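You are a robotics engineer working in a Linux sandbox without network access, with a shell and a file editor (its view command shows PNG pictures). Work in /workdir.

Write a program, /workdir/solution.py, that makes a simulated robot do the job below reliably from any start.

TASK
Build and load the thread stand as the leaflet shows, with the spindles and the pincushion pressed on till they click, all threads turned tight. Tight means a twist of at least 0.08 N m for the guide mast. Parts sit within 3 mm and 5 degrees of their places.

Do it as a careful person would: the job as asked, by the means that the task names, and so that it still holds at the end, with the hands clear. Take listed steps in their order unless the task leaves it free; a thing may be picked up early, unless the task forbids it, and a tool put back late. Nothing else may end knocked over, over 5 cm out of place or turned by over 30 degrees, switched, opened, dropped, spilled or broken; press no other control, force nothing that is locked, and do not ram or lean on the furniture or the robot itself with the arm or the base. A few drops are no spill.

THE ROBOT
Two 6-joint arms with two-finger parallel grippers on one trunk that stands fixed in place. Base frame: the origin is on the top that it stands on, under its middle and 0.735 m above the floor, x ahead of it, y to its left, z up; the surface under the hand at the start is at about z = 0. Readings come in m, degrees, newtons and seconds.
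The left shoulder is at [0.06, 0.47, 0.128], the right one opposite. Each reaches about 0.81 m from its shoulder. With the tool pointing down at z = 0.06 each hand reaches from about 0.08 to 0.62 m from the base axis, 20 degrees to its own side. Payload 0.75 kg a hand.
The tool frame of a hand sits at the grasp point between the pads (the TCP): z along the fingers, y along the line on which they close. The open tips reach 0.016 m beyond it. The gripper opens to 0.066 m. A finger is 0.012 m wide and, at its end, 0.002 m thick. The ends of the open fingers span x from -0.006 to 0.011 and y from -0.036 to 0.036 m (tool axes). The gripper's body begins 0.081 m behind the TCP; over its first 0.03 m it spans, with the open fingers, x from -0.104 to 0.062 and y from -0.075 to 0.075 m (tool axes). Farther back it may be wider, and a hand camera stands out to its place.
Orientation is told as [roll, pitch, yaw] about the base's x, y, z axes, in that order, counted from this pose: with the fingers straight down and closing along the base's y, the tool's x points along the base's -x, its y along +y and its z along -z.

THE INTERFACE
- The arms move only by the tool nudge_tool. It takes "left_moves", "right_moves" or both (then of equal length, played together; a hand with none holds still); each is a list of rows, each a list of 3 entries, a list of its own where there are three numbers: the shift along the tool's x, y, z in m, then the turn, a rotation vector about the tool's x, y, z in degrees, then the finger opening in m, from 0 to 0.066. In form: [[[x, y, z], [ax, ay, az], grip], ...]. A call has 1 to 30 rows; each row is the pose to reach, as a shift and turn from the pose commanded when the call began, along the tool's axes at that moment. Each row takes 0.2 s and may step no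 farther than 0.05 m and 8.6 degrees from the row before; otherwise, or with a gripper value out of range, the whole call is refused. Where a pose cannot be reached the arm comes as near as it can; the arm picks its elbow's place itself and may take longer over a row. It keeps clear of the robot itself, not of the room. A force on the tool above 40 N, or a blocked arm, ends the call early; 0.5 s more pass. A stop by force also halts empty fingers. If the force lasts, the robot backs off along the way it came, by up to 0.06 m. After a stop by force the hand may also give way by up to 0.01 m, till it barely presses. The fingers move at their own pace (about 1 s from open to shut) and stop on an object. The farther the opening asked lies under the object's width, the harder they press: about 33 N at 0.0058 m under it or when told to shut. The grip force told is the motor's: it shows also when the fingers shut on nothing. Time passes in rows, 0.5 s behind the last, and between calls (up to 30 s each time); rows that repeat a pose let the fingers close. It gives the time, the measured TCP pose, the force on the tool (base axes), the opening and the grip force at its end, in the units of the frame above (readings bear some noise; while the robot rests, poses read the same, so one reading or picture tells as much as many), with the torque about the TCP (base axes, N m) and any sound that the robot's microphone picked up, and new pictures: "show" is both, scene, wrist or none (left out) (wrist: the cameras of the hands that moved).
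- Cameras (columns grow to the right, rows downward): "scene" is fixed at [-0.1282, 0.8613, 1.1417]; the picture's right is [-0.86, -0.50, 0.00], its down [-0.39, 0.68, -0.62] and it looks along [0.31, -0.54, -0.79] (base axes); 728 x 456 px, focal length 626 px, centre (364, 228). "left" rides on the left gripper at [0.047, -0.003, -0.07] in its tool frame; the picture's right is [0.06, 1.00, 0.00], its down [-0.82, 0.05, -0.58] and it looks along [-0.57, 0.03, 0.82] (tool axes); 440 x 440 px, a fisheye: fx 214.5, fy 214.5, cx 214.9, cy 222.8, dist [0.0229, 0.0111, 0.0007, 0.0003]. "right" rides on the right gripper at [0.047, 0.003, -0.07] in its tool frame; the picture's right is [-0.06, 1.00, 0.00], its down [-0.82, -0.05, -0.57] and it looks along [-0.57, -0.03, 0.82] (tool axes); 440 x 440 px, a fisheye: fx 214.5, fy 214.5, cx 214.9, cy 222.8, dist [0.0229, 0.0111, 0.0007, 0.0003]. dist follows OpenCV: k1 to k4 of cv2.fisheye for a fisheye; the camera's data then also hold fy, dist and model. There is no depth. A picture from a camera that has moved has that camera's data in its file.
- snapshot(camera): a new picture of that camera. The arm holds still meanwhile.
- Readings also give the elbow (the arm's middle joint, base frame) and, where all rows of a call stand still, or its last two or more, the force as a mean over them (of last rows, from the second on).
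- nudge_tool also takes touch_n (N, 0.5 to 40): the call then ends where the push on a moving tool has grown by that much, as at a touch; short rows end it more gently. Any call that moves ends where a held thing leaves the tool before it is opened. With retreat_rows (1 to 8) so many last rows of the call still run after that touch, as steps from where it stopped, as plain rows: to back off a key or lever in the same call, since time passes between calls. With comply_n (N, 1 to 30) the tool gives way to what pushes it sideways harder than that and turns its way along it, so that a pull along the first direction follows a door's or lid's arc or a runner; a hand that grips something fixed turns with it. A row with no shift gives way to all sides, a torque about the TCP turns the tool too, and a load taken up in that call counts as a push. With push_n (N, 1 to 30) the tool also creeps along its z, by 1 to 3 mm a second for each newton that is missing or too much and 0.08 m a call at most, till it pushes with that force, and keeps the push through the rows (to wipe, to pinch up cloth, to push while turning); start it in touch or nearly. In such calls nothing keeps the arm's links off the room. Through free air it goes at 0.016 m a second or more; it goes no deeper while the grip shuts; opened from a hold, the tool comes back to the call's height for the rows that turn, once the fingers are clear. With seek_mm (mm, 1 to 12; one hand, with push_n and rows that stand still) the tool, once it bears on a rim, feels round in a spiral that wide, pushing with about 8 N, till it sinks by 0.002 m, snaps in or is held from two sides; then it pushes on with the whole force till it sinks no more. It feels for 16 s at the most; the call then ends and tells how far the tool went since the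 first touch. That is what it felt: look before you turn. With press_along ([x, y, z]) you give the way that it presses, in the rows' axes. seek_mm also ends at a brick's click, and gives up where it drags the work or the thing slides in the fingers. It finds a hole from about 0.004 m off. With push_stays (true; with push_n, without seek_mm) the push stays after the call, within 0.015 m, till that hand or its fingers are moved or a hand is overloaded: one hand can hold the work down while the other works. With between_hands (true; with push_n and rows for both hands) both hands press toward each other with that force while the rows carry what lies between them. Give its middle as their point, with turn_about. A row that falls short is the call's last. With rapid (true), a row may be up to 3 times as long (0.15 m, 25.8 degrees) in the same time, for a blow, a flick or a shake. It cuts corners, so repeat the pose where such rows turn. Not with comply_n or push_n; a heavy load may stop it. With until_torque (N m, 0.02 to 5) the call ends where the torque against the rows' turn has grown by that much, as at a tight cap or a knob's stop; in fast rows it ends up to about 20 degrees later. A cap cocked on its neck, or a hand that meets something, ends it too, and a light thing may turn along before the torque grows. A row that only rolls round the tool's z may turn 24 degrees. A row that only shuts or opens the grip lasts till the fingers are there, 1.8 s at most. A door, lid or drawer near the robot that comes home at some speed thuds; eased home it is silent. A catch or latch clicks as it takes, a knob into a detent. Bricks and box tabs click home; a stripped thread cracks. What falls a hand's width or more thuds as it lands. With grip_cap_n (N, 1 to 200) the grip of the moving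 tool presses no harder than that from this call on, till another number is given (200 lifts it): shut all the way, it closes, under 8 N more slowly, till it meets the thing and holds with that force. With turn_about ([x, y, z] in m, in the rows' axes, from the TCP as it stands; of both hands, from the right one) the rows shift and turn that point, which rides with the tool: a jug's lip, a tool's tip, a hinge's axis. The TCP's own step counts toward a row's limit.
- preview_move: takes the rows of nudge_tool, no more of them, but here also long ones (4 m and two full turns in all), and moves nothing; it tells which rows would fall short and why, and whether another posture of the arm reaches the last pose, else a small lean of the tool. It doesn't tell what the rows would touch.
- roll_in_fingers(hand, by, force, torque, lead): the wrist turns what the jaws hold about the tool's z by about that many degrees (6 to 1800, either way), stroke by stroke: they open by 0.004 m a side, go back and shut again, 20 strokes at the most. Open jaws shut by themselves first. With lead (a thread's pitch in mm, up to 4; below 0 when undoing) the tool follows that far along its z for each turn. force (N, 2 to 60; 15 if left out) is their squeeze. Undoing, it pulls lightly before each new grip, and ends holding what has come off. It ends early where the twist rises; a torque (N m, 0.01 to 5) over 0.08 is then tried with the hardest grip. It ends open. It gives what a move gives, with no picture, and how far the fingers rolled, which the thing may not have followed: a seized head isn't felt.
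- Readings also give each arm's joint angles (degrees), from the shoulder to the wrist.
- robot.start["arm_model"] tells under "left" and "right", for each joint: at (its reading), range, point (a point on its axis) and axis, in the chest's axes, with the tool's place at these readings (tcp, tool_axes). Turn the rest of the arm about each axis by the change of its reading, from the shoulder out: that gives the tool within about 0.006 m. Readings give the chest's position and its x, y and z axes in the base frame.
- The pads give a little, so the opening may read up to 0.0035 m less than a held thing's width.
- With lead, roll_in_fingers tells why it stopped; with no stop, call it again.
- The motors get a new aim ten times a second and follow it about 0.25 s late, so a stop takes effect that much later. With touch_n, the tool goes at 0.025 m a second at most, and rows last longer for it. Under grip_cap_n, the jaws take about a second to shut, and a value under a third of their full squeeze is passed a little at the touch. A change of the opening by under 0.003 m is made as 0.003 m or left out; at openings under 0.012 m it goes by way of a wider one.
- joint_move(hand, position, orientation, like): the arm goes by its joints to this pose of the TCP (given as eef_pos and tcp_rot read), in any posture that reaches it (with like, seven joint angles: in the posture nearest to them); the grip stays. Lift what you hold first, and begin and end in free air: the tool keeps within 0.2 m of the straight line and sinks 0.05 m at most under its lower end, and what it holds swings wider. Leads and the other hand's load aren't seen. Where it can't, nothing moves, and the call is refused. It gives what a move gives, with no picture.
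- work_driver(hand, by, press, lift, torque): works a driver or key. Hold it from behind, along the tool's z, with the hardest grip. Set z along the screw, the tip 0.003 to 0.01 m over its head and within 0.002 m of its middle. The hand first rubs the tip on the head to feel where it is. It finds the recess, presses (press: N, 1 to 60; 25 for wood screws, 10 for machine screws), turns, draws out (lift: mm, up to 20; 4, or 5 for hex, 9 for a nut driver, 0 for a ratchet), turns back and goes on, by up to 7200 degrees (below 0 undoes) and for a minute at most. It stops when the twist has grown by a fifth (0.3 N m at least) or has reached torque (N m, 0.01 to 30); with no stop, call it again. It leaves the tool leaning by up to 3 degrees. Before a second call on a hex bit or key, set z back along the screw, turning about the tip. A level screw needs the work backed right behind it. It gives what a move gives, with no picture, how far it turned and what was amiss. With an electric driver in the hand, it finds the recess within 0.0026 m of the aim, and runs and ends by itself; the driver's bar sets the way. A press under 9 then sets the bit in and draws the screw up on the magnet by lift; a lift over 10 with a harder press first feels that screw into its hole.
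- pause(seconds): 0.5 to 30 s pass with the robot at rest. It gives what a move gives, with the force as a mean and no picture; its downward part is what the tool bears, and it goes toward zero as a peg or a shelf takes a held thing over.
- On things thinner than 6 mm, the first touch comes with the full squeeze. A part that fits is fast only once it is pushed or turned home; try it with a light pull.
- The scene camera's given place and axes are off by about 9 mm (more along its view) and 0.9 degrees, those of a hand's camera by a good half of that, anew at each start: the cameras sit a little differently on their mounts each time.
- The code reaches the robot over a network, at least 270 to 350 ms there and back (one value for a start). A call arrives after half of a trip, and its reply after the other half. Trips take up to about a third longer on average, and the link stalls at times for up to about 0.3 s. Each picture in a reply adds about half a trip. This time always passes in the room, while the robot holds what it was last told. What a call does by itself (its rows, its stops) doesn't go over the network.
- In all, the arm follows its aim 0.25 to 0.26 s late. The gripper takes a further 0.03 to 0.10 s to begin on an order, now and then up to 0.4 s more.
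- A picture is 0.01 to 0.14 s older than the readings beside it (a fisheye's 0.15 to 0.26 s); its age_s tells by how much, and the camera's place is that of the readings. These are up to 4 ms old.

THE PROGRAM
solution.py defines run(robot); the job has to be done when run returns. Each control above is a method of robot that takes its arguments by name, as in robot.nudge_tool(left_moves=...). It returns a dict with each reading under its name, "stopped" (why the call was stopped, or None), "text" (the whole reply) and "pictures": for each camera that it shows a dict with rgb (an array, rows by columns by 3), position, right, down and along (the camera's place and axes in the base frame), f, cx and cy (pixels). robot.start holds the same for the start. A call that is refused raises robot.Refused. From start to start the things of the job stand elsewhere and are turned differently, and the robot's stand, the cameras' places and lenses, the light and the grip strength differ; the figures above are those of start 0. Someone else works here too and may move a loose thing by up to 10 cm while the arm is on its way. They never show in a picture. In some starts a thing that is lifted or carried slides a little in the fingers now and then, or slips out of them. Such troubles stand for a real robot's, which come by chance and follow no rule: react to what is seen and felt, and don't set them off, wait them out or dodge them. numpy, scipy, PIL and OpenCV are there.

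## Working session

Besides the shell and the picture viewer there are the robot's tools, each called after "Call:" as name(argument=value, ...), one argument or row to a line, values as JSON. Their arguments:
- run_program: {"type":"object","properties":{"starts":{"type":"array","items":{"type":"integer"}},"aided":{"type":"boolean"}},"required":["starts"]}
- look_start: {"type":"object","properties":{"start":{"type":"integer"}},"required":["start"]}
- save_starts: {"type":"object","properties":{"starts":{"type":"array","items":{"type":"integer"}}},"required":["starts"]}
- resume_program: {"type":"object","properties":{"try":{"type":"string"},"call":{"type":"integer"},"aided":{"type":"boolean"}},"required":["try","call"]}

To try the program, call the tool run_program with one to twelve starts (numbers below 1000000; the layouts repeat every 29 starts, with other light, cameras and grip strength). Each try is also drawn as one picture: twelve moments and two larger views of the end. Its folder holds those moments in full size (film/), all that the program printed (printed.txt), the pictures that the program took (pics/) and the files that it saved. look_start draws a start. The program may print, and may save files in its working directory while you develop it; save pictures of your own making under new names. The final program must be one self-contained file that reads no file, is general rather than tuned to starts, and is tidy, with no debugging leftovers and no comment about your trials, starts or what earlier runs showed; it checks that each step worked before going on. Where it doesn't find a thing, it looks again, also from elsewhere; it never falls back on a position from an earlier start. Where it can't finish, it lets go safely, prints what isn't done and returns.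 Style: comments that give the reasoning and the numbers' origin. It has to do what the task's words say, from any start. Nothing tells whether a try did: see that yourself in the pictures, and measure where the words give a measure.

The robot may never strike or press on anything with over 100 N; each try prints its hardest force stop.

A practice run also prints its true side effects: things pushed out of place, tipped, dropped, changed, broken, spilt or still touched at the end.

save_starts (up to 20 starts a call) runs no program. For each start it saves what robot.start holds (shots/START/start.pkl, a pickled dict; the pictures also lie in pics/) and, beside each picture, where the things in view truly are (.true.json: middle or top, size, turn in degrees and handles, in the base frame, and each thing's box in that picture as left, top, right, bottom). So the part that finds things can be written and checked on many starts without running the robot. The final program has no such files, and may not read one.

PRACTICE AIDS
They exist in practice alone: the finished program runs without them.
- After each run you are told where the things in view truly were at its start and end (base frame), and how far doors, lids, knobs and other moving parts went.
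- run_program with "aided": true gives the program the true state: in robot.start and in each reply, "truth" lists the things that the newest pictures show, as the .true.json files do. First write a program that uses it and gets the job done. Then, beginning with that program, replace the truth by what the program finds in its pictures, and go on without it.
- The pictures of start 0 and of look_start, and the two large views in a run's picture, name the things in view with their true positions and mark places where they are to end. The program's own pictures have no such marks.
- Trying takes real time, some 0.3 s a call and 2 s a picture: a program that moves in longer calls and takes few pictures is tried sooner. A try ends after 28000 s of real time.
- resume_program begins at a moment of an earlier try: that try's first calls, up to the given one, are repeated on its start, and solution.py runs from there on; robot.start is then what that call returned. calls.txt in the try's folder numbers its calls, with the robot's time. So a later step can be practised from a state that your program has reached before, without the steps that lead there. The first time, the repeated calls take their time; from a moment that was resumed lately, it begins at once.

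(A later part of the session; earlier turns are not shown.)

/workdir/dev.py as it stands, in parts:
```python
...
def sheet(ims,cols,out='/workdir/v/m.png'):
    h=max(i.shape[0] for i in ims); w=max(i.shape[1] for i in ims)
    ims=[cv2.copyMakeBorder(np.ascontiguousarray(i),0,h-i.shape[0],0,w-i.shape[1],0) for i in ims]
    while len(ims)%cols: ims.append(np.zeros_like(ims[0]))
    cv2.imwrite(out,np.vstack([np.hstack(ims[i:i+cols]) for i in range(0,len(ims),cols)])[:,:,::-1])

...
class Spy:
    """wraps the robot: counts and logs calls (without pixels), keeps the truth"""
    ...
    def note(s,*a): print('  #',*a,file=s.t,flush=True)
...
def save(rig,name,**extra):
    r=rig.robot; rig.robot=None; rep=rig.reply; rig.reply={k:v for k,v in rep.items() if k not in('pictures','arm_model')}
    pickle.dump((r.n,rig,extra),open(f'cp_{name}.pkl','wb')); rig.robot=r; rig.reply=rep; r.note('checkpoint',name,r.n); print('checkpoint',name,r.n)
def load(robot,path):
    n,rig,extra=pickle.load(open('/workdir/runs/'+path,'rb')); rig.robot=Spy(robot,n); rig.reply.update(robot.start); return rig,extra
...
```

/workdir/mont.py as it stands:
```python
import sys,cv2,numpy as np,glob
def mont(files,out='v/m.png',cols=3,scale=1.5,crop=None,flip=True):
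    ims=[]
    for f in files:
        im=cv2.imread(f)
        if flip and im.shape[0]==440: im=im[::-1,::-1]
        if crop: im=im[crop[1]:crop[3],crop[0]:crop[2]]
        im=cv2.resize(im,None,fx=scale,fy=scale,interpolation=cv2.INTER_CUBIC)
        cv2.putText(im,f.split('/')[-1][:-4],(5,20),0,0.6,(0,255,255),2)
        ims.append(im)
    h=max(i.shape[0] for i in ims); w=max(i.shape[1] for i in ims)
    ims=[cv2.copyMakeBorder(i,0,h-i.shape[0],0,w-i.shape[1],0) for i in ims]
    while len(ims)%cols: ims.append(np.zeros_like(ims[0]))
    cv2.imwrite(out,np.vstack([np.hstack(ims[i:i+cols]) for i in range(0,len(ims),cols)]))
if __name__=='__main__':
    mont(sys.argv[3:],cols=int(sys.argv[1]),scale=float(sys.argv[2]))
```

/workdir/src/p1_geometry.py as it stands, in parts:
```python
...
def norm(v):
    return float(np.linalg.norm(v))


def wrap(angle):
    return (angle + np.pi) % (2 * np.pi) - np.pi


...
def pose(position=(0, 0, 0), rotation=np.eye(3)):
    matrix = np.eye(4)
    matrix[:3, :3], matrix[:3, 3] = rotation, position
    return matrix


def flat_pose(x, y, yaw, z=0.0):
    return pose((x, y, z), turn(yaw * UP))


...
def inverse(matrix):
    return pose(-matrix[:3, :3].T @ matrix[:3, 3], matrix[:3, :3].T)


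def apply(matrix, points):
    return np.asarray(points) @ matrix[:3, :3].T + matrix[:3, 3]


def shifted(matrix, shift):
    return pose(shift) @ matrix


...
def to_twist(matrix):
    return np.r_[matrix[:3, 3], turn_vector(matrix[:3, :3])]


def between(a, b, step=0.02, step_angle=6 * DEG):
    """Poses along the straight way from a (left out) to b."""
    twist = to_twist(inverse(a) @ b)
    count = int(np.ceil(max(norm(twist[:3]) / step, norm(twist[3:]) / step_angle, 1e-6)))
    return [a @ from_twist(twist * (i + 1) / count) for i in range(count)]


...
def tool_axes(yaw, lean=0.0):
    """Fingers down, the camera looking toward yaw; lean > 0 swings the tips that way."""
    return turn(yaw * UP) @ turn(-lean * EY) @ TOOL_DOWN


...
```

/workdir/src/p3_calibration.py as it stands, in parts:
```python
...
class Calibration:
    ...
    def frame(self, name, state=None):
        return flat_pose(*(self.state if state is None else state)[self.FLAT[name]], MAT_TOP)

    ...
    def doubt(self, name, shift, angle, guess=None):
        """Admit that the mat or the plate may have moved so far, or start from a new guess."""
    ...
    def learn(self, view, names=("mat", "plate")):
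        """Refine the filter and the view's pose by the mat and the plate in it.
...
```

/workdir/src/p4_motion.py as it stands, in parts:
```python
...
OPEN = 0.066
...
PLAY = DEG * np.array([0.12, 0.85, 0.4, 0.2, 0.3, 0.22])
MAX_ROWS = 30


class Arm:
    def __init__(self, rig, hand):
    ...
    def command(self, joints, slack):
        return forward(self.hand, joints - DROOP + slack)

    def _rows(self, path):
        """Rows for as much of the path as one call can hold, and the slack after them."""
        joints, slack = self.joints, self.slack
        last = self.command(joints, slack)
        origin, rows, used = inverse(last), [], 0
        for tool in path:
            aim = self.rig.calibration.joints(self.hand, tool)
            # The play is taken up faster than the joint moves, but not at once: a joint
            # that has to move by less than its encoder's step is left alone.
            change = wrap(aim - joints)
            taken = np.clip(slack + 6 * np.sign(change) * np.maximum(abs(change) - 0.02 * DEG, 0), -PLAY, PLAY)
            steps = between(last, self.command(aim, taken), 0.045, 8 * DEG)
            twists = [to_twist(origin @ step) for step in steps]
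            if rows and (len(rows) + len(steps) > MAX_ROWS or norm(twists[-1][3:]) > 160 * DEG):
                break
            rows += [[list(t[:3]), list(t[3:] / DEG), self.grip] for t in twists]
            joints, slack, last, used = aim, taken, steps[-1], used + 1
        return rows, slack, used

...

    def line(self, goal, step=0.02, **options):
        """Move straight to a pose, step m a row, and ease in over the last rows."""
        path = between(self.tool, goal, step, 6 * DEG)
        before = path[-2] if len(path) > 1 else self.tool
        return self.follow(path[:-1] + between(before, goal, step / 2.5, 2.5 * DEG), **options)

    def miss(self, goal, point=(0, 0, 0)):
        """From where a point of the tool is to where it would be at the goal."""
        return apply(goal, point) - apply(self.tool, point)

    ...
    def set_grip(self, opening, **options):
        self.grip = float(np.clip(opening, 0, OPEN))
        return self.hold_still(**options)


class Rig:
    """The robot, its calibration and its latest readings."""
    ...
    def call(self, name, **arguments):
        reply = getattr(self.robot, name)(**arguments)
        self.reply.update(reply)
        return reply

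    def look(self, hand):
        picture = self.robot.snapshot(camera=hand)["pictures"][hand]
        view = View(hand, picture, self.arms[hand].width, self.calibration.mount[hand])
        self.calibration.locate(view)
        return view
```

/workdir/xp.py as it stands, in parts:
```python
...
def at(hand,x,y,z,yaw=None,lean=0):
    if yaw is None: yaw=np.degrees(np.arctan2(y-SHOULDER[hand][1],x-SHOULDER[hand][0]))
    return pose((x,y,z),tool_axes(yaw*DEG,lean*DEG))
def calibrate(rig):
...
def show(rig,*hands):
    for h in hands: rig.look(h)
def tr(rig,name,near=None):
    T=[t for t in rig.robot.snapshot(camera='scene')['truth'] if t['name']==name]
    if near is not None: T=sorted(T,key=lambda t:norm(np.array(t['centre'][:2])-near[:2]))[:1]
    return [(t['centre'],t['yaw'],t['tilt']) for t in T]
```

Call:
resume_program(
  try="007_start4",
  call=42,
  aided=true,
)

```text
start 4: the program ran to its end; ended at 100 s after 18 calls; force stops 0; side effects: none; picture: runs/008_start4/film.png
truly, at the start (base frame, m): thread stand base middle [0.38, 0.05, 0.024], turned -90.0 degrees; cone holder middle [0.388, 0.336, 0.024], turned -87.0 degrees; quilting thread cone middle [0.446, -0.465, 0.033], turned 110.0 degrees; large metal bobbin middle [0.347, -0.378, 0.015], turned 7.0 degrees; cone holder middle [0.436, 0.492, 0.02], turned -64.0 degrees; quilting thread cone middle [0.494, -0.021, 0.042], turned -147.0 degrees; large metal bobbin middle [0.321, -0.111, 0.015], turned -1.0 degrees; cone holder middle [0.368, 0.234, 0.024], turned -155.0 degrees; quilting thread cone middle [0.432, -0.34, 0.042], turned 3.0 degrees; large metal bobbin middle [0.348, -0.218, 0.015], turned -172.0 degrees; thread guide bar middle [0.224, 0.317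, 0.014], turned -137.0 degrees; steel spindle middle [0.47, 0.375, 0.058], turned 90.0 degrees; steel spindle middle [0.47, 0.33, 0.058], turned 90.0 degrees; steel spindle middle [0.47, 0.285, 0.058], turned 90.0 degrees; guide mast middle [0.47, 0.42, 0.088], turned 90.0 degrees; guide mast middle [0.47, 0.24, 0.088], turned 90.0 degrees
truly, at the end (base frame, m): thread stand base middle [0.385, 0.077, 0.024], turned -89.0 degrees; cone holder middle [0.388, 0.336, 0.024], turned -87.0 degrees; quilting thread cone middle [0.446, -0.465, 0.033], turned 110.0 degrees; large metal bobbin middle [0.347, -0.378, 0.015], turned 7.0 degrees; cone holder middle [0.436, 0.492, 0.02], turned -64.0 degrees; quilting thread cone middle [0.494, -0.021, 0.042], turned -147.0 degrees; large metal bobbin middle [0.321, -0.111, 0.015], turned -1.0 degrees; cone holder middle [0.368, 0.234, 0.024], turned -155.0 degrees; quilting thread cone middle [0.432, -0.34, 0.042], turned 3.0 degrees; large metal bobbin middle [0.348, -0.218, 0.015], turned -172.0 degrees; thread guide bar middle [0.224, 0.317, 0.014], turned -137.0 degrees; steel spindle middle [0.47, 0.375, 0.058], turned 90.0 degrees; steel spindle middle [0.47, 0.33, 0.058], turned 90.0 degrees; steel spindle middle [0.47, 0.285, 0.058], turned 90.0 degrees; guide mast middle [0.47, 0.42, 0.088], turned 90.0 degrees; guide mast middle [0.47, 0.24, 0.088], turned 90.0 degrees
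```

```bash
cd /workdir && cut -c1-220 runs/008_start4/trace.txt | grep -v snapshot; head -3 runs/008_start4/calls.txt; tail -2 runs/008_start4/calls.txt; ls runs/008_start4/pics | head -30
```

```text
42 start {} t70.7 [ 225.6 -357.4  230.1] [1.9, 3.1, -1.8] F[-0.7, -1.2, -2.9] T[-0.03, 0.22, 0.03] w65.9 f0 STOP:stopped in row 5 (right hand): the arm was blocked (upper arm on something outside); the commanded pose is 
43 nudge_tool {'right_moves': 11} t73.8 [385.7 -95.1 141.9] [1.6, 1.6, 0.8] F[-5.6, -8.0, -2.8] T[0.2, -0.08, -0.02] w0.0 f26  the right upper arm leant on something, up to 6 N
44 nudge_tool {'right_moves': 7} t76.1 [376.7 -97.7  59.6] [2.8, 1.1, 0.7] F[1.4, 0.9, 2.8] T[-0.14, 0.08, 0.0] w0.0 f26  
45 nudge_tool {'right_moves': 5} t77.9 [375.8 -97.9  26.3] [2.2, 1.8, 0.6] F[-5.4, -6.6, 0.0] T[0.17, -0.13, -0.05] w0.0 f26  
  # [2.48 1.19 2.42]
47 nudge_tool {'right_moves': 4} t80.2 [376.1 -93.7  25.8] [2.3, 1.7, 0.6] F[-5.0, -6.8, 0.8] T[0.16, -0.14, 0.06] w0.0 f26  
  # [ 0.25  4.22 -0.51] [-5.64, -6.59, 0.41]
48 nudge_tool {'right_moves': 4} t81.8 [376.2 -88.5  25.7] [2.4, 1.7, 0.6] F[-5.8, -7.7, 0.9] T[0.14, -0.19, 0.05] w0.0 f26  
  # [ 0.04  5.21 -0.12] [-5.76, -6.6, -0.29]
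49 nudge_tool {'right_moves': 4} t83.5 [376.6 -87.8  25.9] [1.8, 2.1, 0.6] F[-8.5, -12.6, 2.9] T[0.21, -0.02, 0.07] w0.0 f26  
  # [0.46 0.66 0.25] [-9.01, -12.49, 3.09]
50 nudge_tool {'right_moves': 4} t85.2 [379.8 -84.5  26.6] [1.7, 2.0, 0.4] F[-6.9, -14.2, 3.5] T[0.19, -0.04, 0.07] w0.0 f26  
  # [3.17 3.34 0.72] [-8.56, -13.14, 3.69]
51 nudge_tool {'right_moves': 4} t86.9 [382.  -81.4  27.3] [1.7, 1.9, 0.2] F[-7.3, -13.6, 3.7] T[0.17, -0.01, 0.06] w0.0 f26  
  # [2.16 3.13 0.71] [-7.6, -13.64, 3.54]
52 nudge_tool {'right_moves': 4} t88.5 [384.2 -77.   28. ] [1.7, 1.8, 0.0] F[-7.8, -13.7, 4.2] T[0.17, -0.02, 0.07] w0.0 f26  
  # [2.15 4.43 0.71] [-7.11, -13.65, 3.83]
53 nudge_tool {'right_moves': 4} t90.2 [385.3 -72.2  29. ] [1.8, 1.7, -0.2] F[-7.0, -14.5, 3.5] T[0.16, -0.05, 0.03] w0.0 f26  
  # [1.04 4.82 0.99] [-6.86, -13.7, 3.75]
54 nudge_tool {'right_moves': 4} t91.9 [385.9 -69.6  29.6] [1.7, 1.7, -0.3] F[-6.3, -14.7, 4.0] T[0.16, -0.03, 0.05] w0.0 f25  
  # [0.59 2.61 0.61] [-6.58, -13.99, 3.52]
55 nudge_tool {'right_moves': 4} t93.6 [386.7 -65.1  30.2] [1.7, 1.7, -0.5] F[-6.5, -15.6, 4.6] T[0.19, -0.03, 0.04] w0.0 f26  
  # [0.75 4.51 0.6 ] [-6.98, -15.09, 4.44]
56 nudge_tool {'right_moves': 4} t95.2 [387.2 -59.   31. ] [1.7, 1.6, -0.4] F[-6.9, -14.4, 4.5] T[0.11, -0.02, 0.09] w0.0 f26  
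  # [0.44 6.12 0.81] [-6.77, -15.11, 4.59]
  # [([0.385, 0.077, 0.024], -89.0, 0)]
59 nudge_tool {'right_moves': 2} t97.5 [381.2 -58.6  32.6] [2.6, 1.6, -0.4] F[8.3, 8.7, -1.5] T[-0.2, 0.08, 0.0] w0.0 f26  
60 nudge_tool {'right_moves': 7} t99.8 [377.7 -56.5 130.7] [2.9, 1.5, 1.1] F[1.2, 1.6, -4.5] T[0.15, -0.16, 0.0] w0.0 f26  
1 1.7 s nudge_tool
2 4.4 s nudge_tool
3 5.4 s nudge_tool
59 97.5 s nudge_tool
60 99.8 s nudge_tool
059_right.json
059_right.png
073_right.json
073_right.png
074_scene.json
074_scene.png
```

```bash
cd /workdir
python3 mont.py 3 1.4 runs/007_start4/pics/*_right.png; ls runs/007_start4/pics | grep png | tr '\n' ' '; python3 mont.py 3 1.4 $(ls runs/007_start4/pics/*_right.png | sed -n '5p;6p;11p;12p;13p;14p')
```

```text
000_left.png 000_right.png 000_scene.png 005_left.png 007_left.png 009_left.png 012_left.png 014_left.png 017_left.png 019_left.png 022_left.png 025_left.png 031_right.png 033_right.png 035_right.png 038_right.png 041_right.png 043_right.png 046_right.png 048_right.png 052_right.png 057_right.png 059_right.png 062_right.png 070_scene.png 078_right.png 079_scene.png 
```

View /workdir/v/m.png

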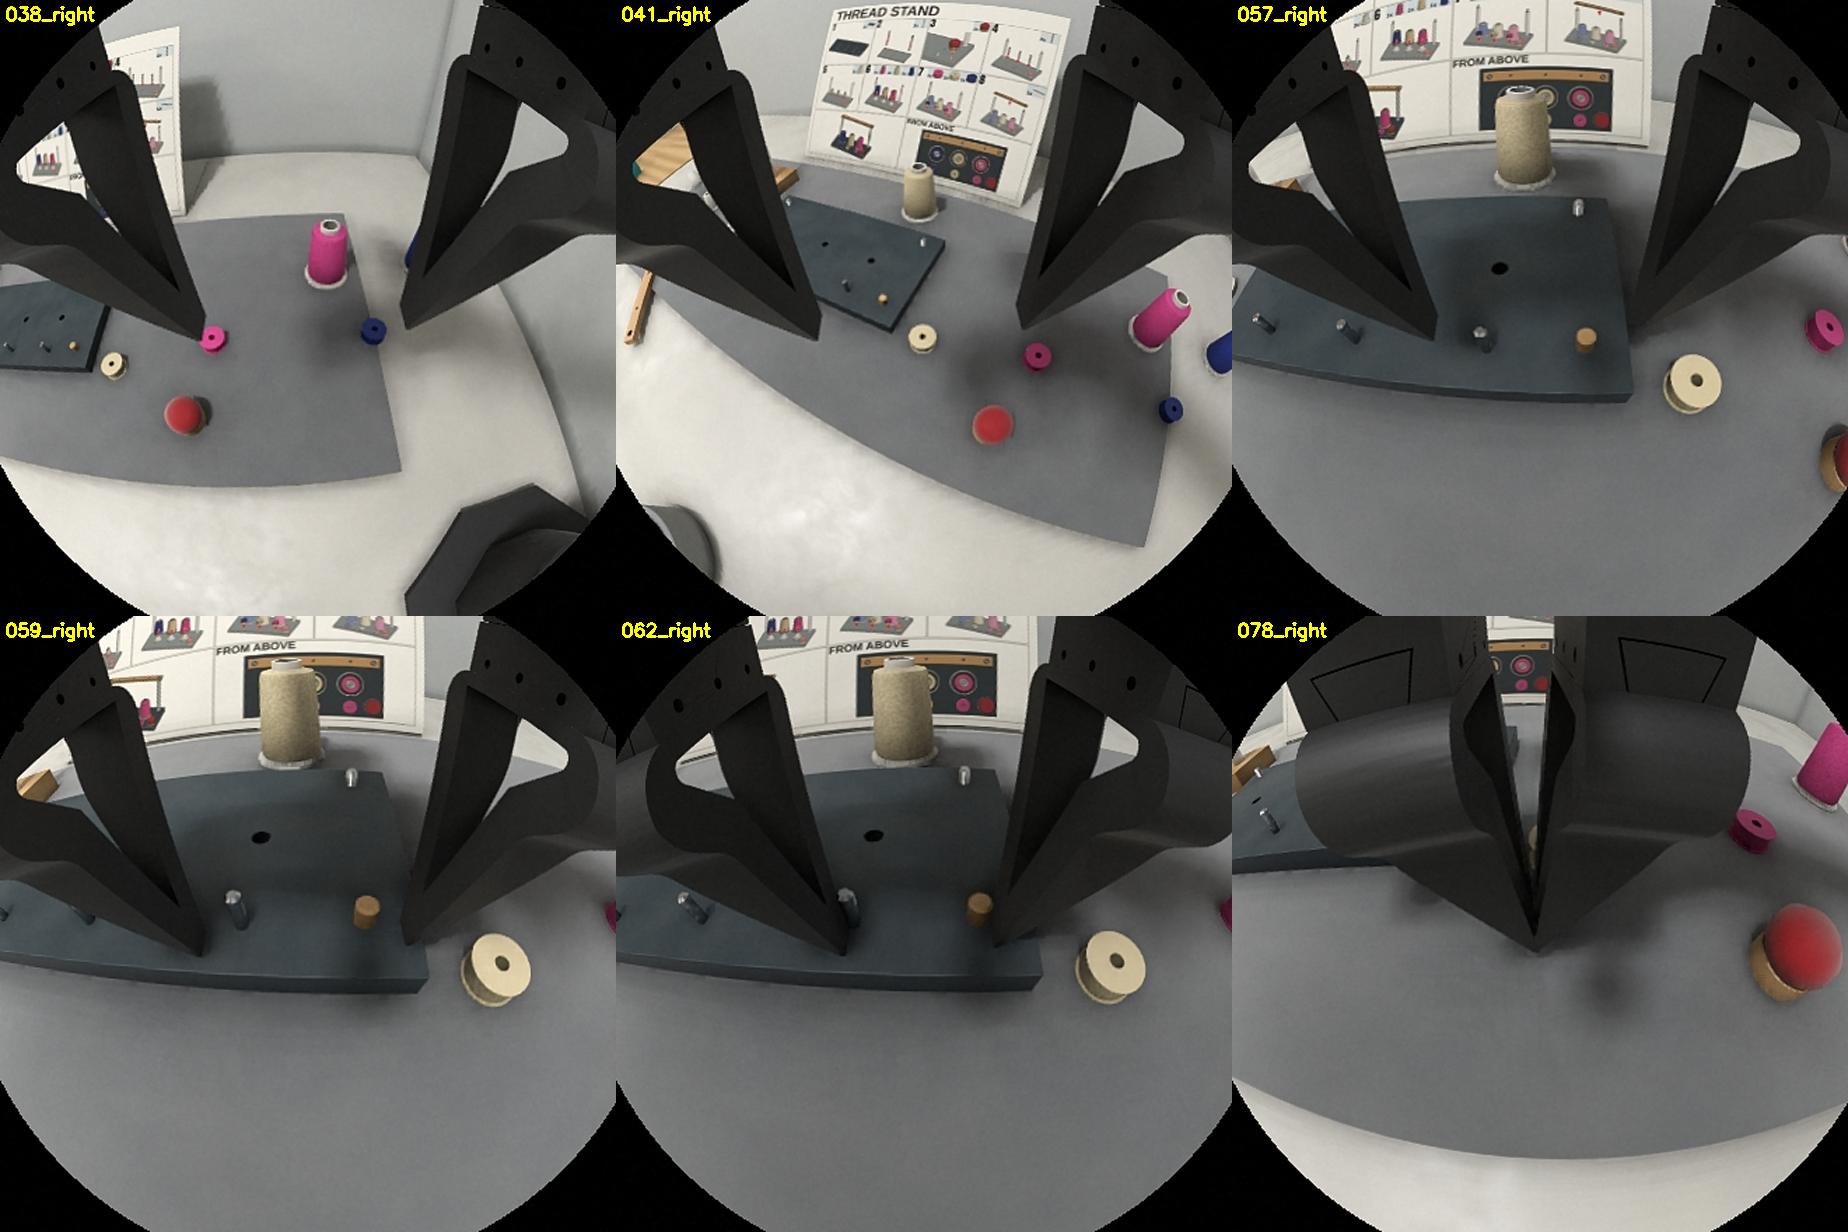

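```bash
cd /workdir && python3 - <<'E'
s=open('src/p4_motion.py').read()
a=s.index("    def _rows(self, path):"); b=s.index("    def line(self")
s=s[:a]+'''    def rows(self, path):
        """A row for each pose, with the friction's play taken up."""
        joints, rows = self.joints, []
        origin = inverse(self.command(joints, self.slack))
        for tool in path:
            aim = self.rig.calibration.joints(self.hand, tool)
            # The play is taken up faster than the joint moves, but not at once: a joint
            # that has to move by less than its encoder's step is left alone.
            change, joints = wrap(aim - joints), aim
            change = np.sign(change) * np.maximum(abs(change) - 0.02 * DEG, 0)
            self.slack = np.clip(self.slack + 6 * change, -PLAY, PLAY)
            twist = to_twist(origin @ self.command(joints, self.slack))
            rows.append([list(twist[:3]), list(twist[3:] / DEG), self.grip])
        return rows

    def nudge(self, rows, **options):
        return self.rig.call("nudge_tool", **{self.hand + "_moves": rows}, **options)

    def follow(self, path, **options):
        return self.rig.follow({self.hand: path}, **options)

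'''+s[b:]
s=s.replace("path = between(self.tool, goal, step, 6 * DEG)","path = between(self.tool, goal, min(step, ROW_SHIFT), ROW_TURN)").replace("step / 2.5, 2.5 * DEG","step / 2.5, ROW_TURN / 2.5")
s=s.replace("MAX_ROWS = 30\n","""MAX_ROWS = 30
# A row may step 0.05 m and 8.6 degrees; taking up the play needs the rest.
ROW_SHIFT, ROW_TURN = 0.028, 4.8 * DEG
""")
s=s.replace('''    def look(self, hand):''','''    def follow(self, paths, **options):
        """Move one hand or both along poses; gives the reason if the robot stopped on the way."""
        for first in range(0, min(map(len, paths.values())), MAX_ROWS):
            moves = {hand + "_moves": self.arms[hand].rows(path[first:first + MAX_ROWS])
                     for hand, path in paths.items()}
            stopped = self.call("nudge_tool", **moves, **options)["stopped"]
            if stopped:
                return stopped
        return None

    def look(self, hand):''')
open('src/p4_motion.py','w').write(s)
E
cat >> xp.py <<'E'
PAD=np.array([.003,0,0])
def hold(hand,p,yaw=None,lean=0,depth=0):
    """tool pose with the pad point (depth along z) at p"""
    g=at(hand,*p,yaw,lean); return g@pose(-PAD-depth*UP)
def settle(a,g,point=(0,0,0),tol=.0007,n=4):
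    for i in range(n):
        m=a.miss(g,point)
        if norm(m[:2])<tol and abs(m[2])<2*tol: break
        a.follow([g,g])
    a.rig.robot.note('settle',i,a.miss(g,point)/MM)
E
cat > solution.py <<'E'
import sys; sys.path.insert(0,'/workdir')
from xp import *
def run(robot):
    rig=Rig(Spy(robot)); calibrate(rig); save(rig,'cal'); cal=rig.calibration; note=rig.robot.note
    H={'left':STUDS[0],'right':PINS[2]}
    for h,a in rig.arms.items():
        g=lambda:hold(h,apply(cal.frame('plate'),H[h]+.003*UP),-90*SIDE[h],15,.016)
        a.grip=.03; a.line(shifted(g(),.16*UP),.04); a.line(shifted(g(),.025*UP)); note(cal.learn(rig.look(h)))
        settle(a,shifted(g(),.015*UP)); a.line(g(),.008); note(a.miss(g())/MM); a.set_grip(0); rig.look(h)
    save(rig,'grip')
    F=cal.frame('plate'); G=flat_pose(.28,.10,-80*DEG,MAT_TOP)
    P=between(F,G,.006,2*DEG)
    note(rig.follow({h:[shifted(a.tool,apply(p,H[h])-apply(F,H[h])) for p in P] for h,a in rig.arms.items()}))
    note(tr(rig,'thread stand base')); show(rig,'left','right')
    for h,a in rig.arms.items(): a.set_grip(.03); a.line(shifted(a.tool,.05*UP))
    cal.doubt('plate',.005,.05,(.28,.1,-80*DEG))
    for h,a in rig.arms.items():
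        a.grip=OPEN; a.line(at(h,.27,.1+.2*SIDE[h],.22,-90*SIDE[h]),.04); note(cal.learn(rig.look(h)),cal.state[37:])
    save(rig,'moved')
E
```

```text
(no output)
```

Call:
run_program(
  starts=[4],
  aided=true,
)

```text
start 4: the program ran to its end; ended at 129 s after 72 calls; force stops 0; side effects: none; picture: runs/009_start4/film.png
truly, at the start (base frame, m): thread stand base middle [0.38, 0.05, 0.024], turned -90.0 degrees; cone holder middle [0.388, 0.336, 0.024], turned -87.0 degrees; quilting thread cone middle [0.446, -0.465, 0.033], turned 110.0 degrees; large metal bobbin middle [0.347, -0.378, 0.015], turned 7.0 degrees; cone holder middle [0.436, 0.492, 0.02], turned -64.0 degrees; quilting thread cone middle [0.494, -0.021, 0.042], turned -147.0 degrees; large metal bobbin middle [0.321, -0.111, 0.015], turned -1.0 degrees; cone holder middle [0.368, 0.234, 0.024], turned -155.0 degrees; quilting thread cone middle [0.432, -0.34, 0.042], turned 3.0 degrees; large metal bobbin middle [0.348, -0.218, 0.015], turned -172.0 degrees; thread guide bar middle [0.224, 0.317, 0.014], turned -137.0 degrees; steel spindle middle [0.47, 0.375, 0.058], turned 90.0 degrees; steel spindle middle [0.47, 0.33, 0.058], turned 90.0 degrees; steel spindle middle [0.47, 0.285, 0.058], turned 90.0 degrees; guide mast middle [0.47, 0.42, 0.088], turned 90.0 degrees; guide mast middle [0.47, 0.24, 0.088], turned 90.0 degrees
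truly, at the end (base frame, m): thread stand base middle [0.286, 0.101, 0.024], turned -78.0 degrees; cone holder middle [0.388, 0.336, 0.024], turned -87.0 degrees; quilting thread cone middle [0.446, -0.465, 0.033], turned 110.0 degrees; large metal bobbin middle [0.347, -0.378, 0.015], turned 6.0 degrees; cone holder middle [0.436, 0.492, 0.02], turned -64.0 degrees; quilting thread cone middle [0.494, -0.021, 0.042], turned -147.0 degrees; large metal bobbin middle [0.321, -0.111, 0.015], turned -1.0 degrees; cone holder middle [0.367, 0.238, 0.024], turned -165.0 degrees; quilting thread cone middle [0.432, -0.34, 0.042], turned 3.0 degrees; large metal bobbin middle [0.348, -0.218, 0.015], turned -173.0 degrees; thread guide bar middle [0.224, 0.317, 0.014], turned -137.0 degrees; steel spindle middle [0.47, 0.375, 0.058], turned 90.0 degrees; steel spindle middle [0.47, 0.33, 0.058], turned 90.0 degrees; steel spindle middle [0.47, 0.285, 0.058], turned 90.0 degrees; guide mast middle [0.47, 0.42, 0.088], turned 90.0 degrees; guide mast middle [0.47, 0.24, 0.088], turned 90.0 degrees
checkpoint cal 42
checkpoint grip 60
checkpoint moved 72
```

```bash
cd /workdir && cut -c1-220 runs/009_start4/trace.txt | grep -v snapshot | sed -n '/checkpoint cal/,$p'; python3 mont.py 3 1.2 $(ls runs/009_start4/pics/*.png | tail -9 | grep -v scene | head -6)
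```

```text
  # checkpoint cal 42
43 nudge_tool {'left_moves': 21} t83.2 [428.5 157.  192.3] [1.8, -13.8, -92.2] F[-6.4, 4.6, -2.9] T[0.01, -0.11, 0.07] w29.8 f0  
44 nudge_tool {'left_moves': 9} t86.0 [427.7 157.6  65.8] [3.0, -14.4, -93.7] F[1.3, -0.7, 3.3] T[0.17, 0.1, -0.06] w29.8 f0  
  # {'mat': (np.float64(22.0), np.int64(37)), 'plate': (np.float64(72.0), np.int64(107))}
46 nudge_tool {'left_moves': 2} t87.8 [425.2 155.9  58. ] [3.1, -14.8, -94.1] F[1.4, 0.4, 3.4] T[0.15, 0.14, -0.09] w29.8 f0  
47 nudge_tool {'left_moves': 2} t89.1 [426.  156.1  56.5] [2.6, -14.6, -93.7] F[-5.8, 4.4, -0.9] T[-0.14, -0.2, 0.05] w29.8 f0  
  # settle 2 [0.1  0.47 0.16]
48 nudge_tool {'left_moves': 4} t90.7 [425.6 156.8  42. ] [2.9, -14.7, -93.7] F[0.9, -0.8, 2.9] T[0.16, 0.14, -0.1] w29.8 f0  
  # [ 0.44 -0.27 -0.31]
49 nudge_tool {'left_moves': 1} t92.1 [425.8 157.7  40.8] [2.9, -14.6, -93.8] F[-0.3, 0.5, 4.9] T[-0.03, 0.09, -0.01] w5.3 f32  
51 nudge_tool {'right_moves': 21} t97.7 [330.7 -19.9 194.4] [2.1, -16.5, 90.6] F[-4.7, -8.5, -4.1] T[0.16, -0.08, -0.06] w30.0 f0  
52 nudge_tool {'right_moves': 9} t100.3 [332.7 -22.6  70. ] [0.7, -17.3, 90.2] F[0.5, 1.0, 2.4] T[-0.18, 0.06, 0.05] w30.0 f0  
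  # {'mat': (np.float64(30.0), np.int64(33)), 'plate': (np.float64(103.0), np.int64(125))}
54 nudge_tool {'right_moves': 2} t102.1 [334.2 -20.9  57.7] [0.8, -17.3, 90.2] F[0.5, 0.7, 2.9] T[-0.2, 0.05, 0.05] w30.0 f0  
55 nudge_tool {'right_moves': 2} t103.4 [332.8 -23.5  55.2] [1.2, -16.8, 89.7] F[3.2, 4.3, -1.7] T[0.18, -0.08, -0.05] w30.0 f0  
56 nudge_tool {'right_moves': 2} t104.7 [335.4 -19.7  62.5] [0.7, -17.3, 90.0] F[0.1, 0.3, -4.8] T[0.19, -0.06, -0.05] w30.0 f0  
57 nudge_tool {'right_moves': 2} t106.1 [333.2 -20.4  59.9] [0.5, -17.7, 90.0] F[6.5, 9.1, -1.4] T[-0.21, 0.04, 0.05] w30.0 f0  
  # settle 3 [ 0.28 -0.82 -1.18]
58 nudge_tool {'right_moves': 4} t107.7 [332.7 -22.1  43.1] [0.8, -17.1, 89.8] F[0.6, 1.2, 2.9] T[-0.17, 0.05, 0.05] w30.0 f0  
  # [0.94 0.82 0.56]
59 nudge_tool {'right_moves': 1} t109.4 [335.  -22.8  42.9] [0.8, -17.2, 89.6] F[0.4, -2.0, 4.4] T[0.03, -0.1, 0.01] w4.9 f33  
  # checkpoint grip 60
61 nudge_tool {'left_moves': 18, 'right_moves': 18} t114.4 [309.9 216.1  41.4] [2.5, -14.6, -94.0] F[6.1, -6.6, -10.5] T[0.09, 0.05, -0.09] w5.2 f33  
  # None
  # [([0.287, 0.101, 0.024], -78.0, 0)]
65 nudge_tool {'left_moves': 1} t117.5 [310.9 215.9  47. ] [3.2, -15.1, -94.1] F[3.1, -2.6, -3.1] T[0.09, 0.03, -0.04] w30.2 f0  
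66 nudge_tool {'left_moves': 5} t119.3 [313.2 215.7  97.4] [3.7, -15.0, -93.9] F[0.9, -0.9, -5.7] T[-0.15, -0.17, 0.07] w30.2 f0  
67 nudge_tool {'right_moves': 1} t120.8 [250.2  23.3  41.5] [0.9, -16.7, 90.1] F[-2.8, -5.3, 0.4] T[-0.08, 0.05, 0.01] w29.8 f0  
68 nudge_tool {'right_moves': 5} t122.7 [248.8  22.4  91.9] [1.1, -16.6, 90.4] F[-0.4, 1.1, -4.2] T[0.23, 0.01, -0.03] w29.8 f0  
69 nudge_tool {'left_moves': 7} t125.2 [278.2 297.3 221.3] [2.2, 0.0, -93.0] F[1.1, -1.6, -3.1] T[-0.12, -0.09, -0.01] w65.9 f0  
  # {'mat': (np.float64(102.0), np.int64(127)), 'plate': (np.float64(166.0), np.int64(180))} [ 0.28  0.1  -1.37]
71 nudge_tool {'right_moves': 8} t128.1 [273.6 -96.3 220.9] [2.0, -2.6, 91.8] F[0.5, 1.5, -3.7] T[0.21, -0.04, -0.01] w65.8 f0  
  # {'mat': (np.float64(77.0), np.int64(97)), 'plate': (np.float64(160.0), np.int64(180))} [ 0.28  0.1  -1.37]
  # checkpoint moved 72
```

View /workdir/v/m.png

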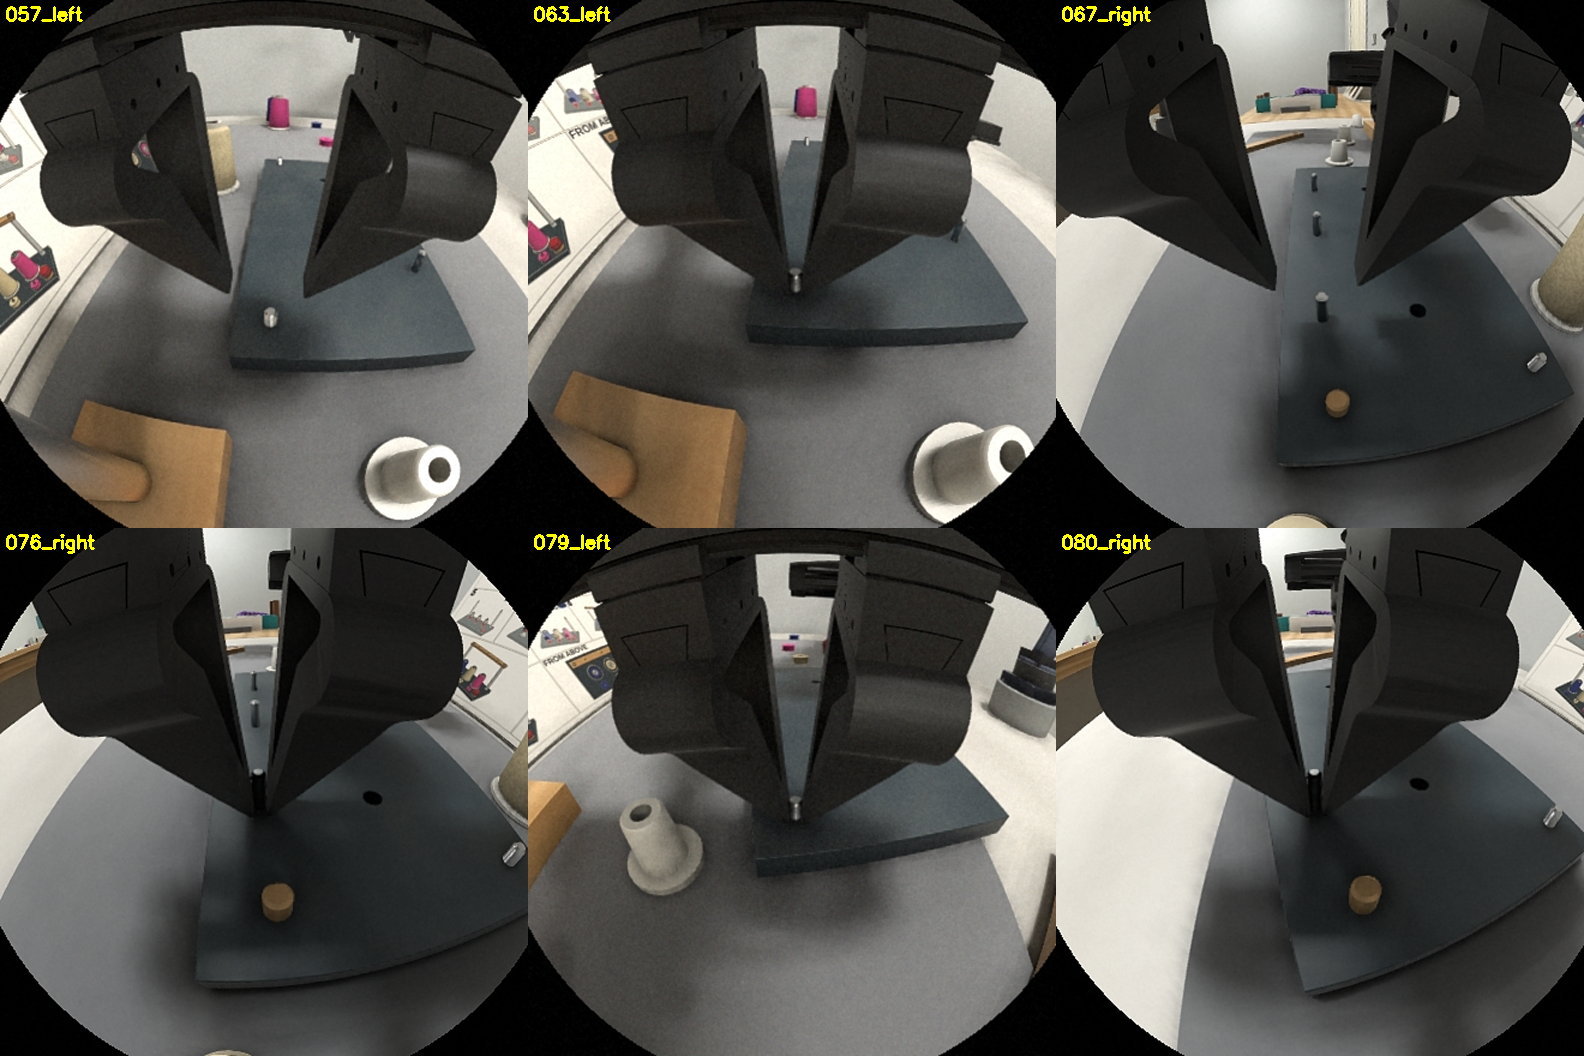

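```bash
cd /workdir
cat > solution.py <<'E'
import sys; sys.path.insert(0,'/workdir')
from xp import *
def aim(hand,p,dist,yaw,lean):
    """camera looks at p (a bit below the picture's middle) from dist"""
    R=tool_axes(yaw*DEG,lean*DEG); d=R@np.array([-np.sin(20*DEG),0,np.cos(20*DEG)])
    return pose(np.array(p)-dist*d-R@np.array([.047,0,-.07]),R)
def run(robot):
    rig,_=load(robot,'009_start4/cp_moved.pkl'); cal=rig.calibration; note=rig.robot.note; V=[]
    def shot(h,g,tag):
        a=rig.arms[h]; q=cal.joints(h,g)/DEG
        if q[2]<28 or q[1]<-5 or q[4]>122: note('skip',tag,q); return
        s=a.line(g,.04); v=rig.look(h); note(tag,s,cal.learn(v)); V.append((tag,v))
    L,R='left','right'
    shot(R,at(R,.3,-.2,.16,0),'up')
    for tag,p in(('cushion',(.24,-.155,.02)),('bobbin',(.348,-.218,.015)),('cone',(.432,-.34,.04))):
        for yaw,lean,d in((60,0,.14),(0,15,.14),(30,45,.14)):
            shot(R,aim(R,p,d+.02*(tag=='cone'),yaw,lean),tag)
        rig.arms[R].line(shifted(rig.arms[R].tool,.07*UP))
    shot(R,at(R,.3,-.25,.2,45),'up')
    for yaw,lean,d in((-90,0,.14),(-45,20,.14),(-70,45,.14)): shot(L,aim(L,(.367,.238,.025),d,yaw,lean),'holder')
    shot(L,at(L,.3,.33,.15,0),'up')
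    for g in(at(L,.38,.24,.12,0,20),at(L,.38,.33,.1,0,30),at(L,.38,.42,.12,0,20),at(L,.4,.33,.22,0,10),at(L,.45,.33,.21,-40),at(L,.45,.25,.21,0),at(L,.35,.33,.21,0)): shot(L,g,'rack')
    for g in(at(L,.27,.33,.08,-60),at(L,.3,.38,.08,-130),at(L,.22,.3,.08,-90)): shot(L,g,'bar')
    shot(L,at(L,.3,.2,.2,-90),'up'); shot(L,at(L,.3,.1,.16,-90),'up')
    for yaw in(-90,-135,-180,-45,0):
        rig.arms[L].line(at(L,.3,.1,.12,yaw),.04); shot(R,at(R,.3,-.1,.17,90,70),'hand')
    pickle.dump(V,open('views.pkl','wb'))
E
```

```text
(no output)
```

Call:
resume_program(
  try="009_start4",
  call=72,
  aided=true,
)

```text
start 4: the program ran to its end; ended at 233 s after 51 calls; force stops 0; side effects: none; picture: runs/010_start4/film.png
truly, at the start (base frame, m): thread stand base middle [0.38, 0.05, 0.024], turned -90.0 degrees; cone holder middle [0.388, 0.336, 0.024], turned -87.0 degrees; quilting thread cone middle [0.446, -0.465, 0.033], turned 110.0 degrees; large metal bobbin middle [0.347, -0.378, 0.015], turned 7.0 degrees; cone holder middle [0.436, 0.492, 0.02], turned -64.0 degrees; quilting thread cone middle [0.494, -0.021, 0.042], turned -147.0 degrees; large metal bobbin middle [0.321, -0.111, 0.015], turned -1.0 degrees; cone holder middle [0.368, 0.234, 0.024], turned -155.0 degrees; quilting thread cone middle [0.432, -0.34, 0.042], turned 3.0 degrees; large metal bobbin middle [0.348, -0.218, 0.015], turned -172.0 degrees; thread guide bar middle [0.224, 0.317, 0.014], turned -137.0 degrees; steel spindle middle [0.47, 0.375, 0.058], turned 90.0 degrees; steel spindle middle [0.47, 0.33, 0.058], turned 90.0 degrees; steel spindle middle [0.47, 0.285, 0.058], turned 90.0 degrees; guide mast middle [0.47, 0.42, 0.088], turned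 90.0 degrees; guide mast middle [0.47, 0.24, 0.088], turned 90.0 degrees
truly, at the end (base frame, m): thread stand base middle [0.286, 0.101, 0.024], turned -78.0 degrees; cone holder middle [0.388, 0.336, 0.024], turned -87.0 degrees; quilting thread cone middle [0.446, -0.465, 0.033], turned 110.0 degrees; large metal bobbin middle [0.347, -0.378, 0.015], turned 6.0 degrees; cone holder middle [0.436, 0.492, 0.02], turned -64.0 degrees; quilting thread cone middle [0.494, -0.021, 0.042], turned -147.0 degrees; large metal bobbin middle [0.321, -0.111, 0.015], turned -1.0 degrees; cone holder middle [0.397, 0.188, 0.024], turned -160.0 degrees; quilting thread cone middle [0.432, -0.34, 0.042], turned 3.0 degrees; large metal bobbin middle [0.348, -0.218, 0.015], turned -173.0 degrees; thread guide bar middle [0.224, 0.317, 0.014], turned -137.0 degrees; steel spindle middle [0.47, 0.375, 0.058], turned 90.0 degrees; steel spindle middle [0.47, 0.33, 0.058], turned 90.0 degrees; steel spindle middle [0.47, 0.285, 0.058], turned 90.0 degrees; guide mast middle [0.47, 0.42, 0.088], turned 90.0 degrees; guide mast middle [0.47, 0.24, 0.088], turned 90.0 degrees
```

```bash
cd /workdir && grep '#' runs/010_start4/trace.txt | sed 's/np.float64//g; s/np.int64//g' | cut -c1-150; cat > t10.py <<'E'
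from dev import *
V=pickle.load(open('runs/010_start4/views.pkl','rb'))
ims=[]
for i,(t,v) in enumerate(V):
    im=np.ascontiguousarray(v.rgb[::-1,::-1]); cv2.putText(im,f'{i} {t}',(5,20),0,.7,(255,255,0),2); ims.append(cv2.resize(im,None,fx=.8,fy=.8,interpolation=cv2.INTER_AREA))
sheet(ims,6)
E
python3 t10.py
```

```text
  # up None {'mat': ((60.0), (61)), 'plate': ((78.0), (87))}
  # cushion None {'mat': ((53.0), (60)), 'plate': ((136.0), (138))}
  # cushion None {'mat': ((47.0), (55)), 'plate': ((37.0), (40))}
  # skip cushion [ 83.71  -6.36 146.1  -72.48  35.68 114.37]
  # bobbin None {'mat': ((54.0), (66)), 'plate': ((33.0), (33))}
  # bobbin None {'mat': ((24.0), (24)), 'plate': ((14.0), (14))}
  # skip bobbin [  49.89   -8.66  150.09 -102.38   14.31  118.29]
  # cone None {'mat': ((74.0), (92)), 'plate': ((0.0), (0))}
  # cone None {'mat': ((32.0), (34)), 'plate': ((0.0), (0))}
  # skip cone [  6.51 -16.35 148.27  73.77  15.3  -89.07]
  # skip up [ 41.01  -6.34 102.69   2.93  82.83  -5.56]
  # holder None {'mat': ((63.0), (81)), 'plate': ((115.0), (131))}
  # holder None {'mat': ((27.0), (39)), 'plate': ((52.0), (68))}
  # holder None {'mat': ((25.0), (67)), 'plate': ((76.0), (122))}
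  # skip up [ 30.77 -13.17 119.19  -1.5   72.21  27.95]
  # rack None {'mat': (0, (28)), 'plate': (0, (49))}
  # skip rack [ 32.98  -9.95 132.1  -29.2   33.27  49.8 ]
  # skip rack [ 11.69 -14.24 128.76  -6.71  44.16  11.85]
  # rack None {'mat': ((51.0), (59)), 'plate': ((17.0), (68))}
  # rack None {'mat': ((46.0), (58)), 'plate': ((128.0), (138))}
  # rack None {'mat': ((50.0), (53)), 'plate': ((38.0), (77))}
  # skip rack [ 26.3   -6.9  101.14  -1.5   83.98  23.5 ]
  # skip bar [ 34.2  -12.32 132.96  -1.5   57.58 -28.6 ]
  # skip bar [  21.02  -11.54  132.19   -1.5    57.57 -111.78]
  # skip bar [ 47.29 -16.03 136.43  -1.5   57.82 -45.51]
  # up None {'mat': ((85.0), (98)), 'plate': ((126.0), (172))}
  # up None {'mat': ((67.0), (78)), 'plate': ((129.0), (172))}
  # hand None {'mat': ((65.0), (91)), 'plate': ((134.0), (180))}
  # hand None {'mat': ((65.0), (88)), 'plate': ((139.0), (169))}
  # hand None {'mat': ((65.0), (89)), 'plate': ((152.0), (180))}
  # hand None {'mat': ((66.0), (88)), 'plate': ((135.0), (169))}
  # hand None {'mat': ((66.0), (90)), 'plate': ((138.0), (180))}
```

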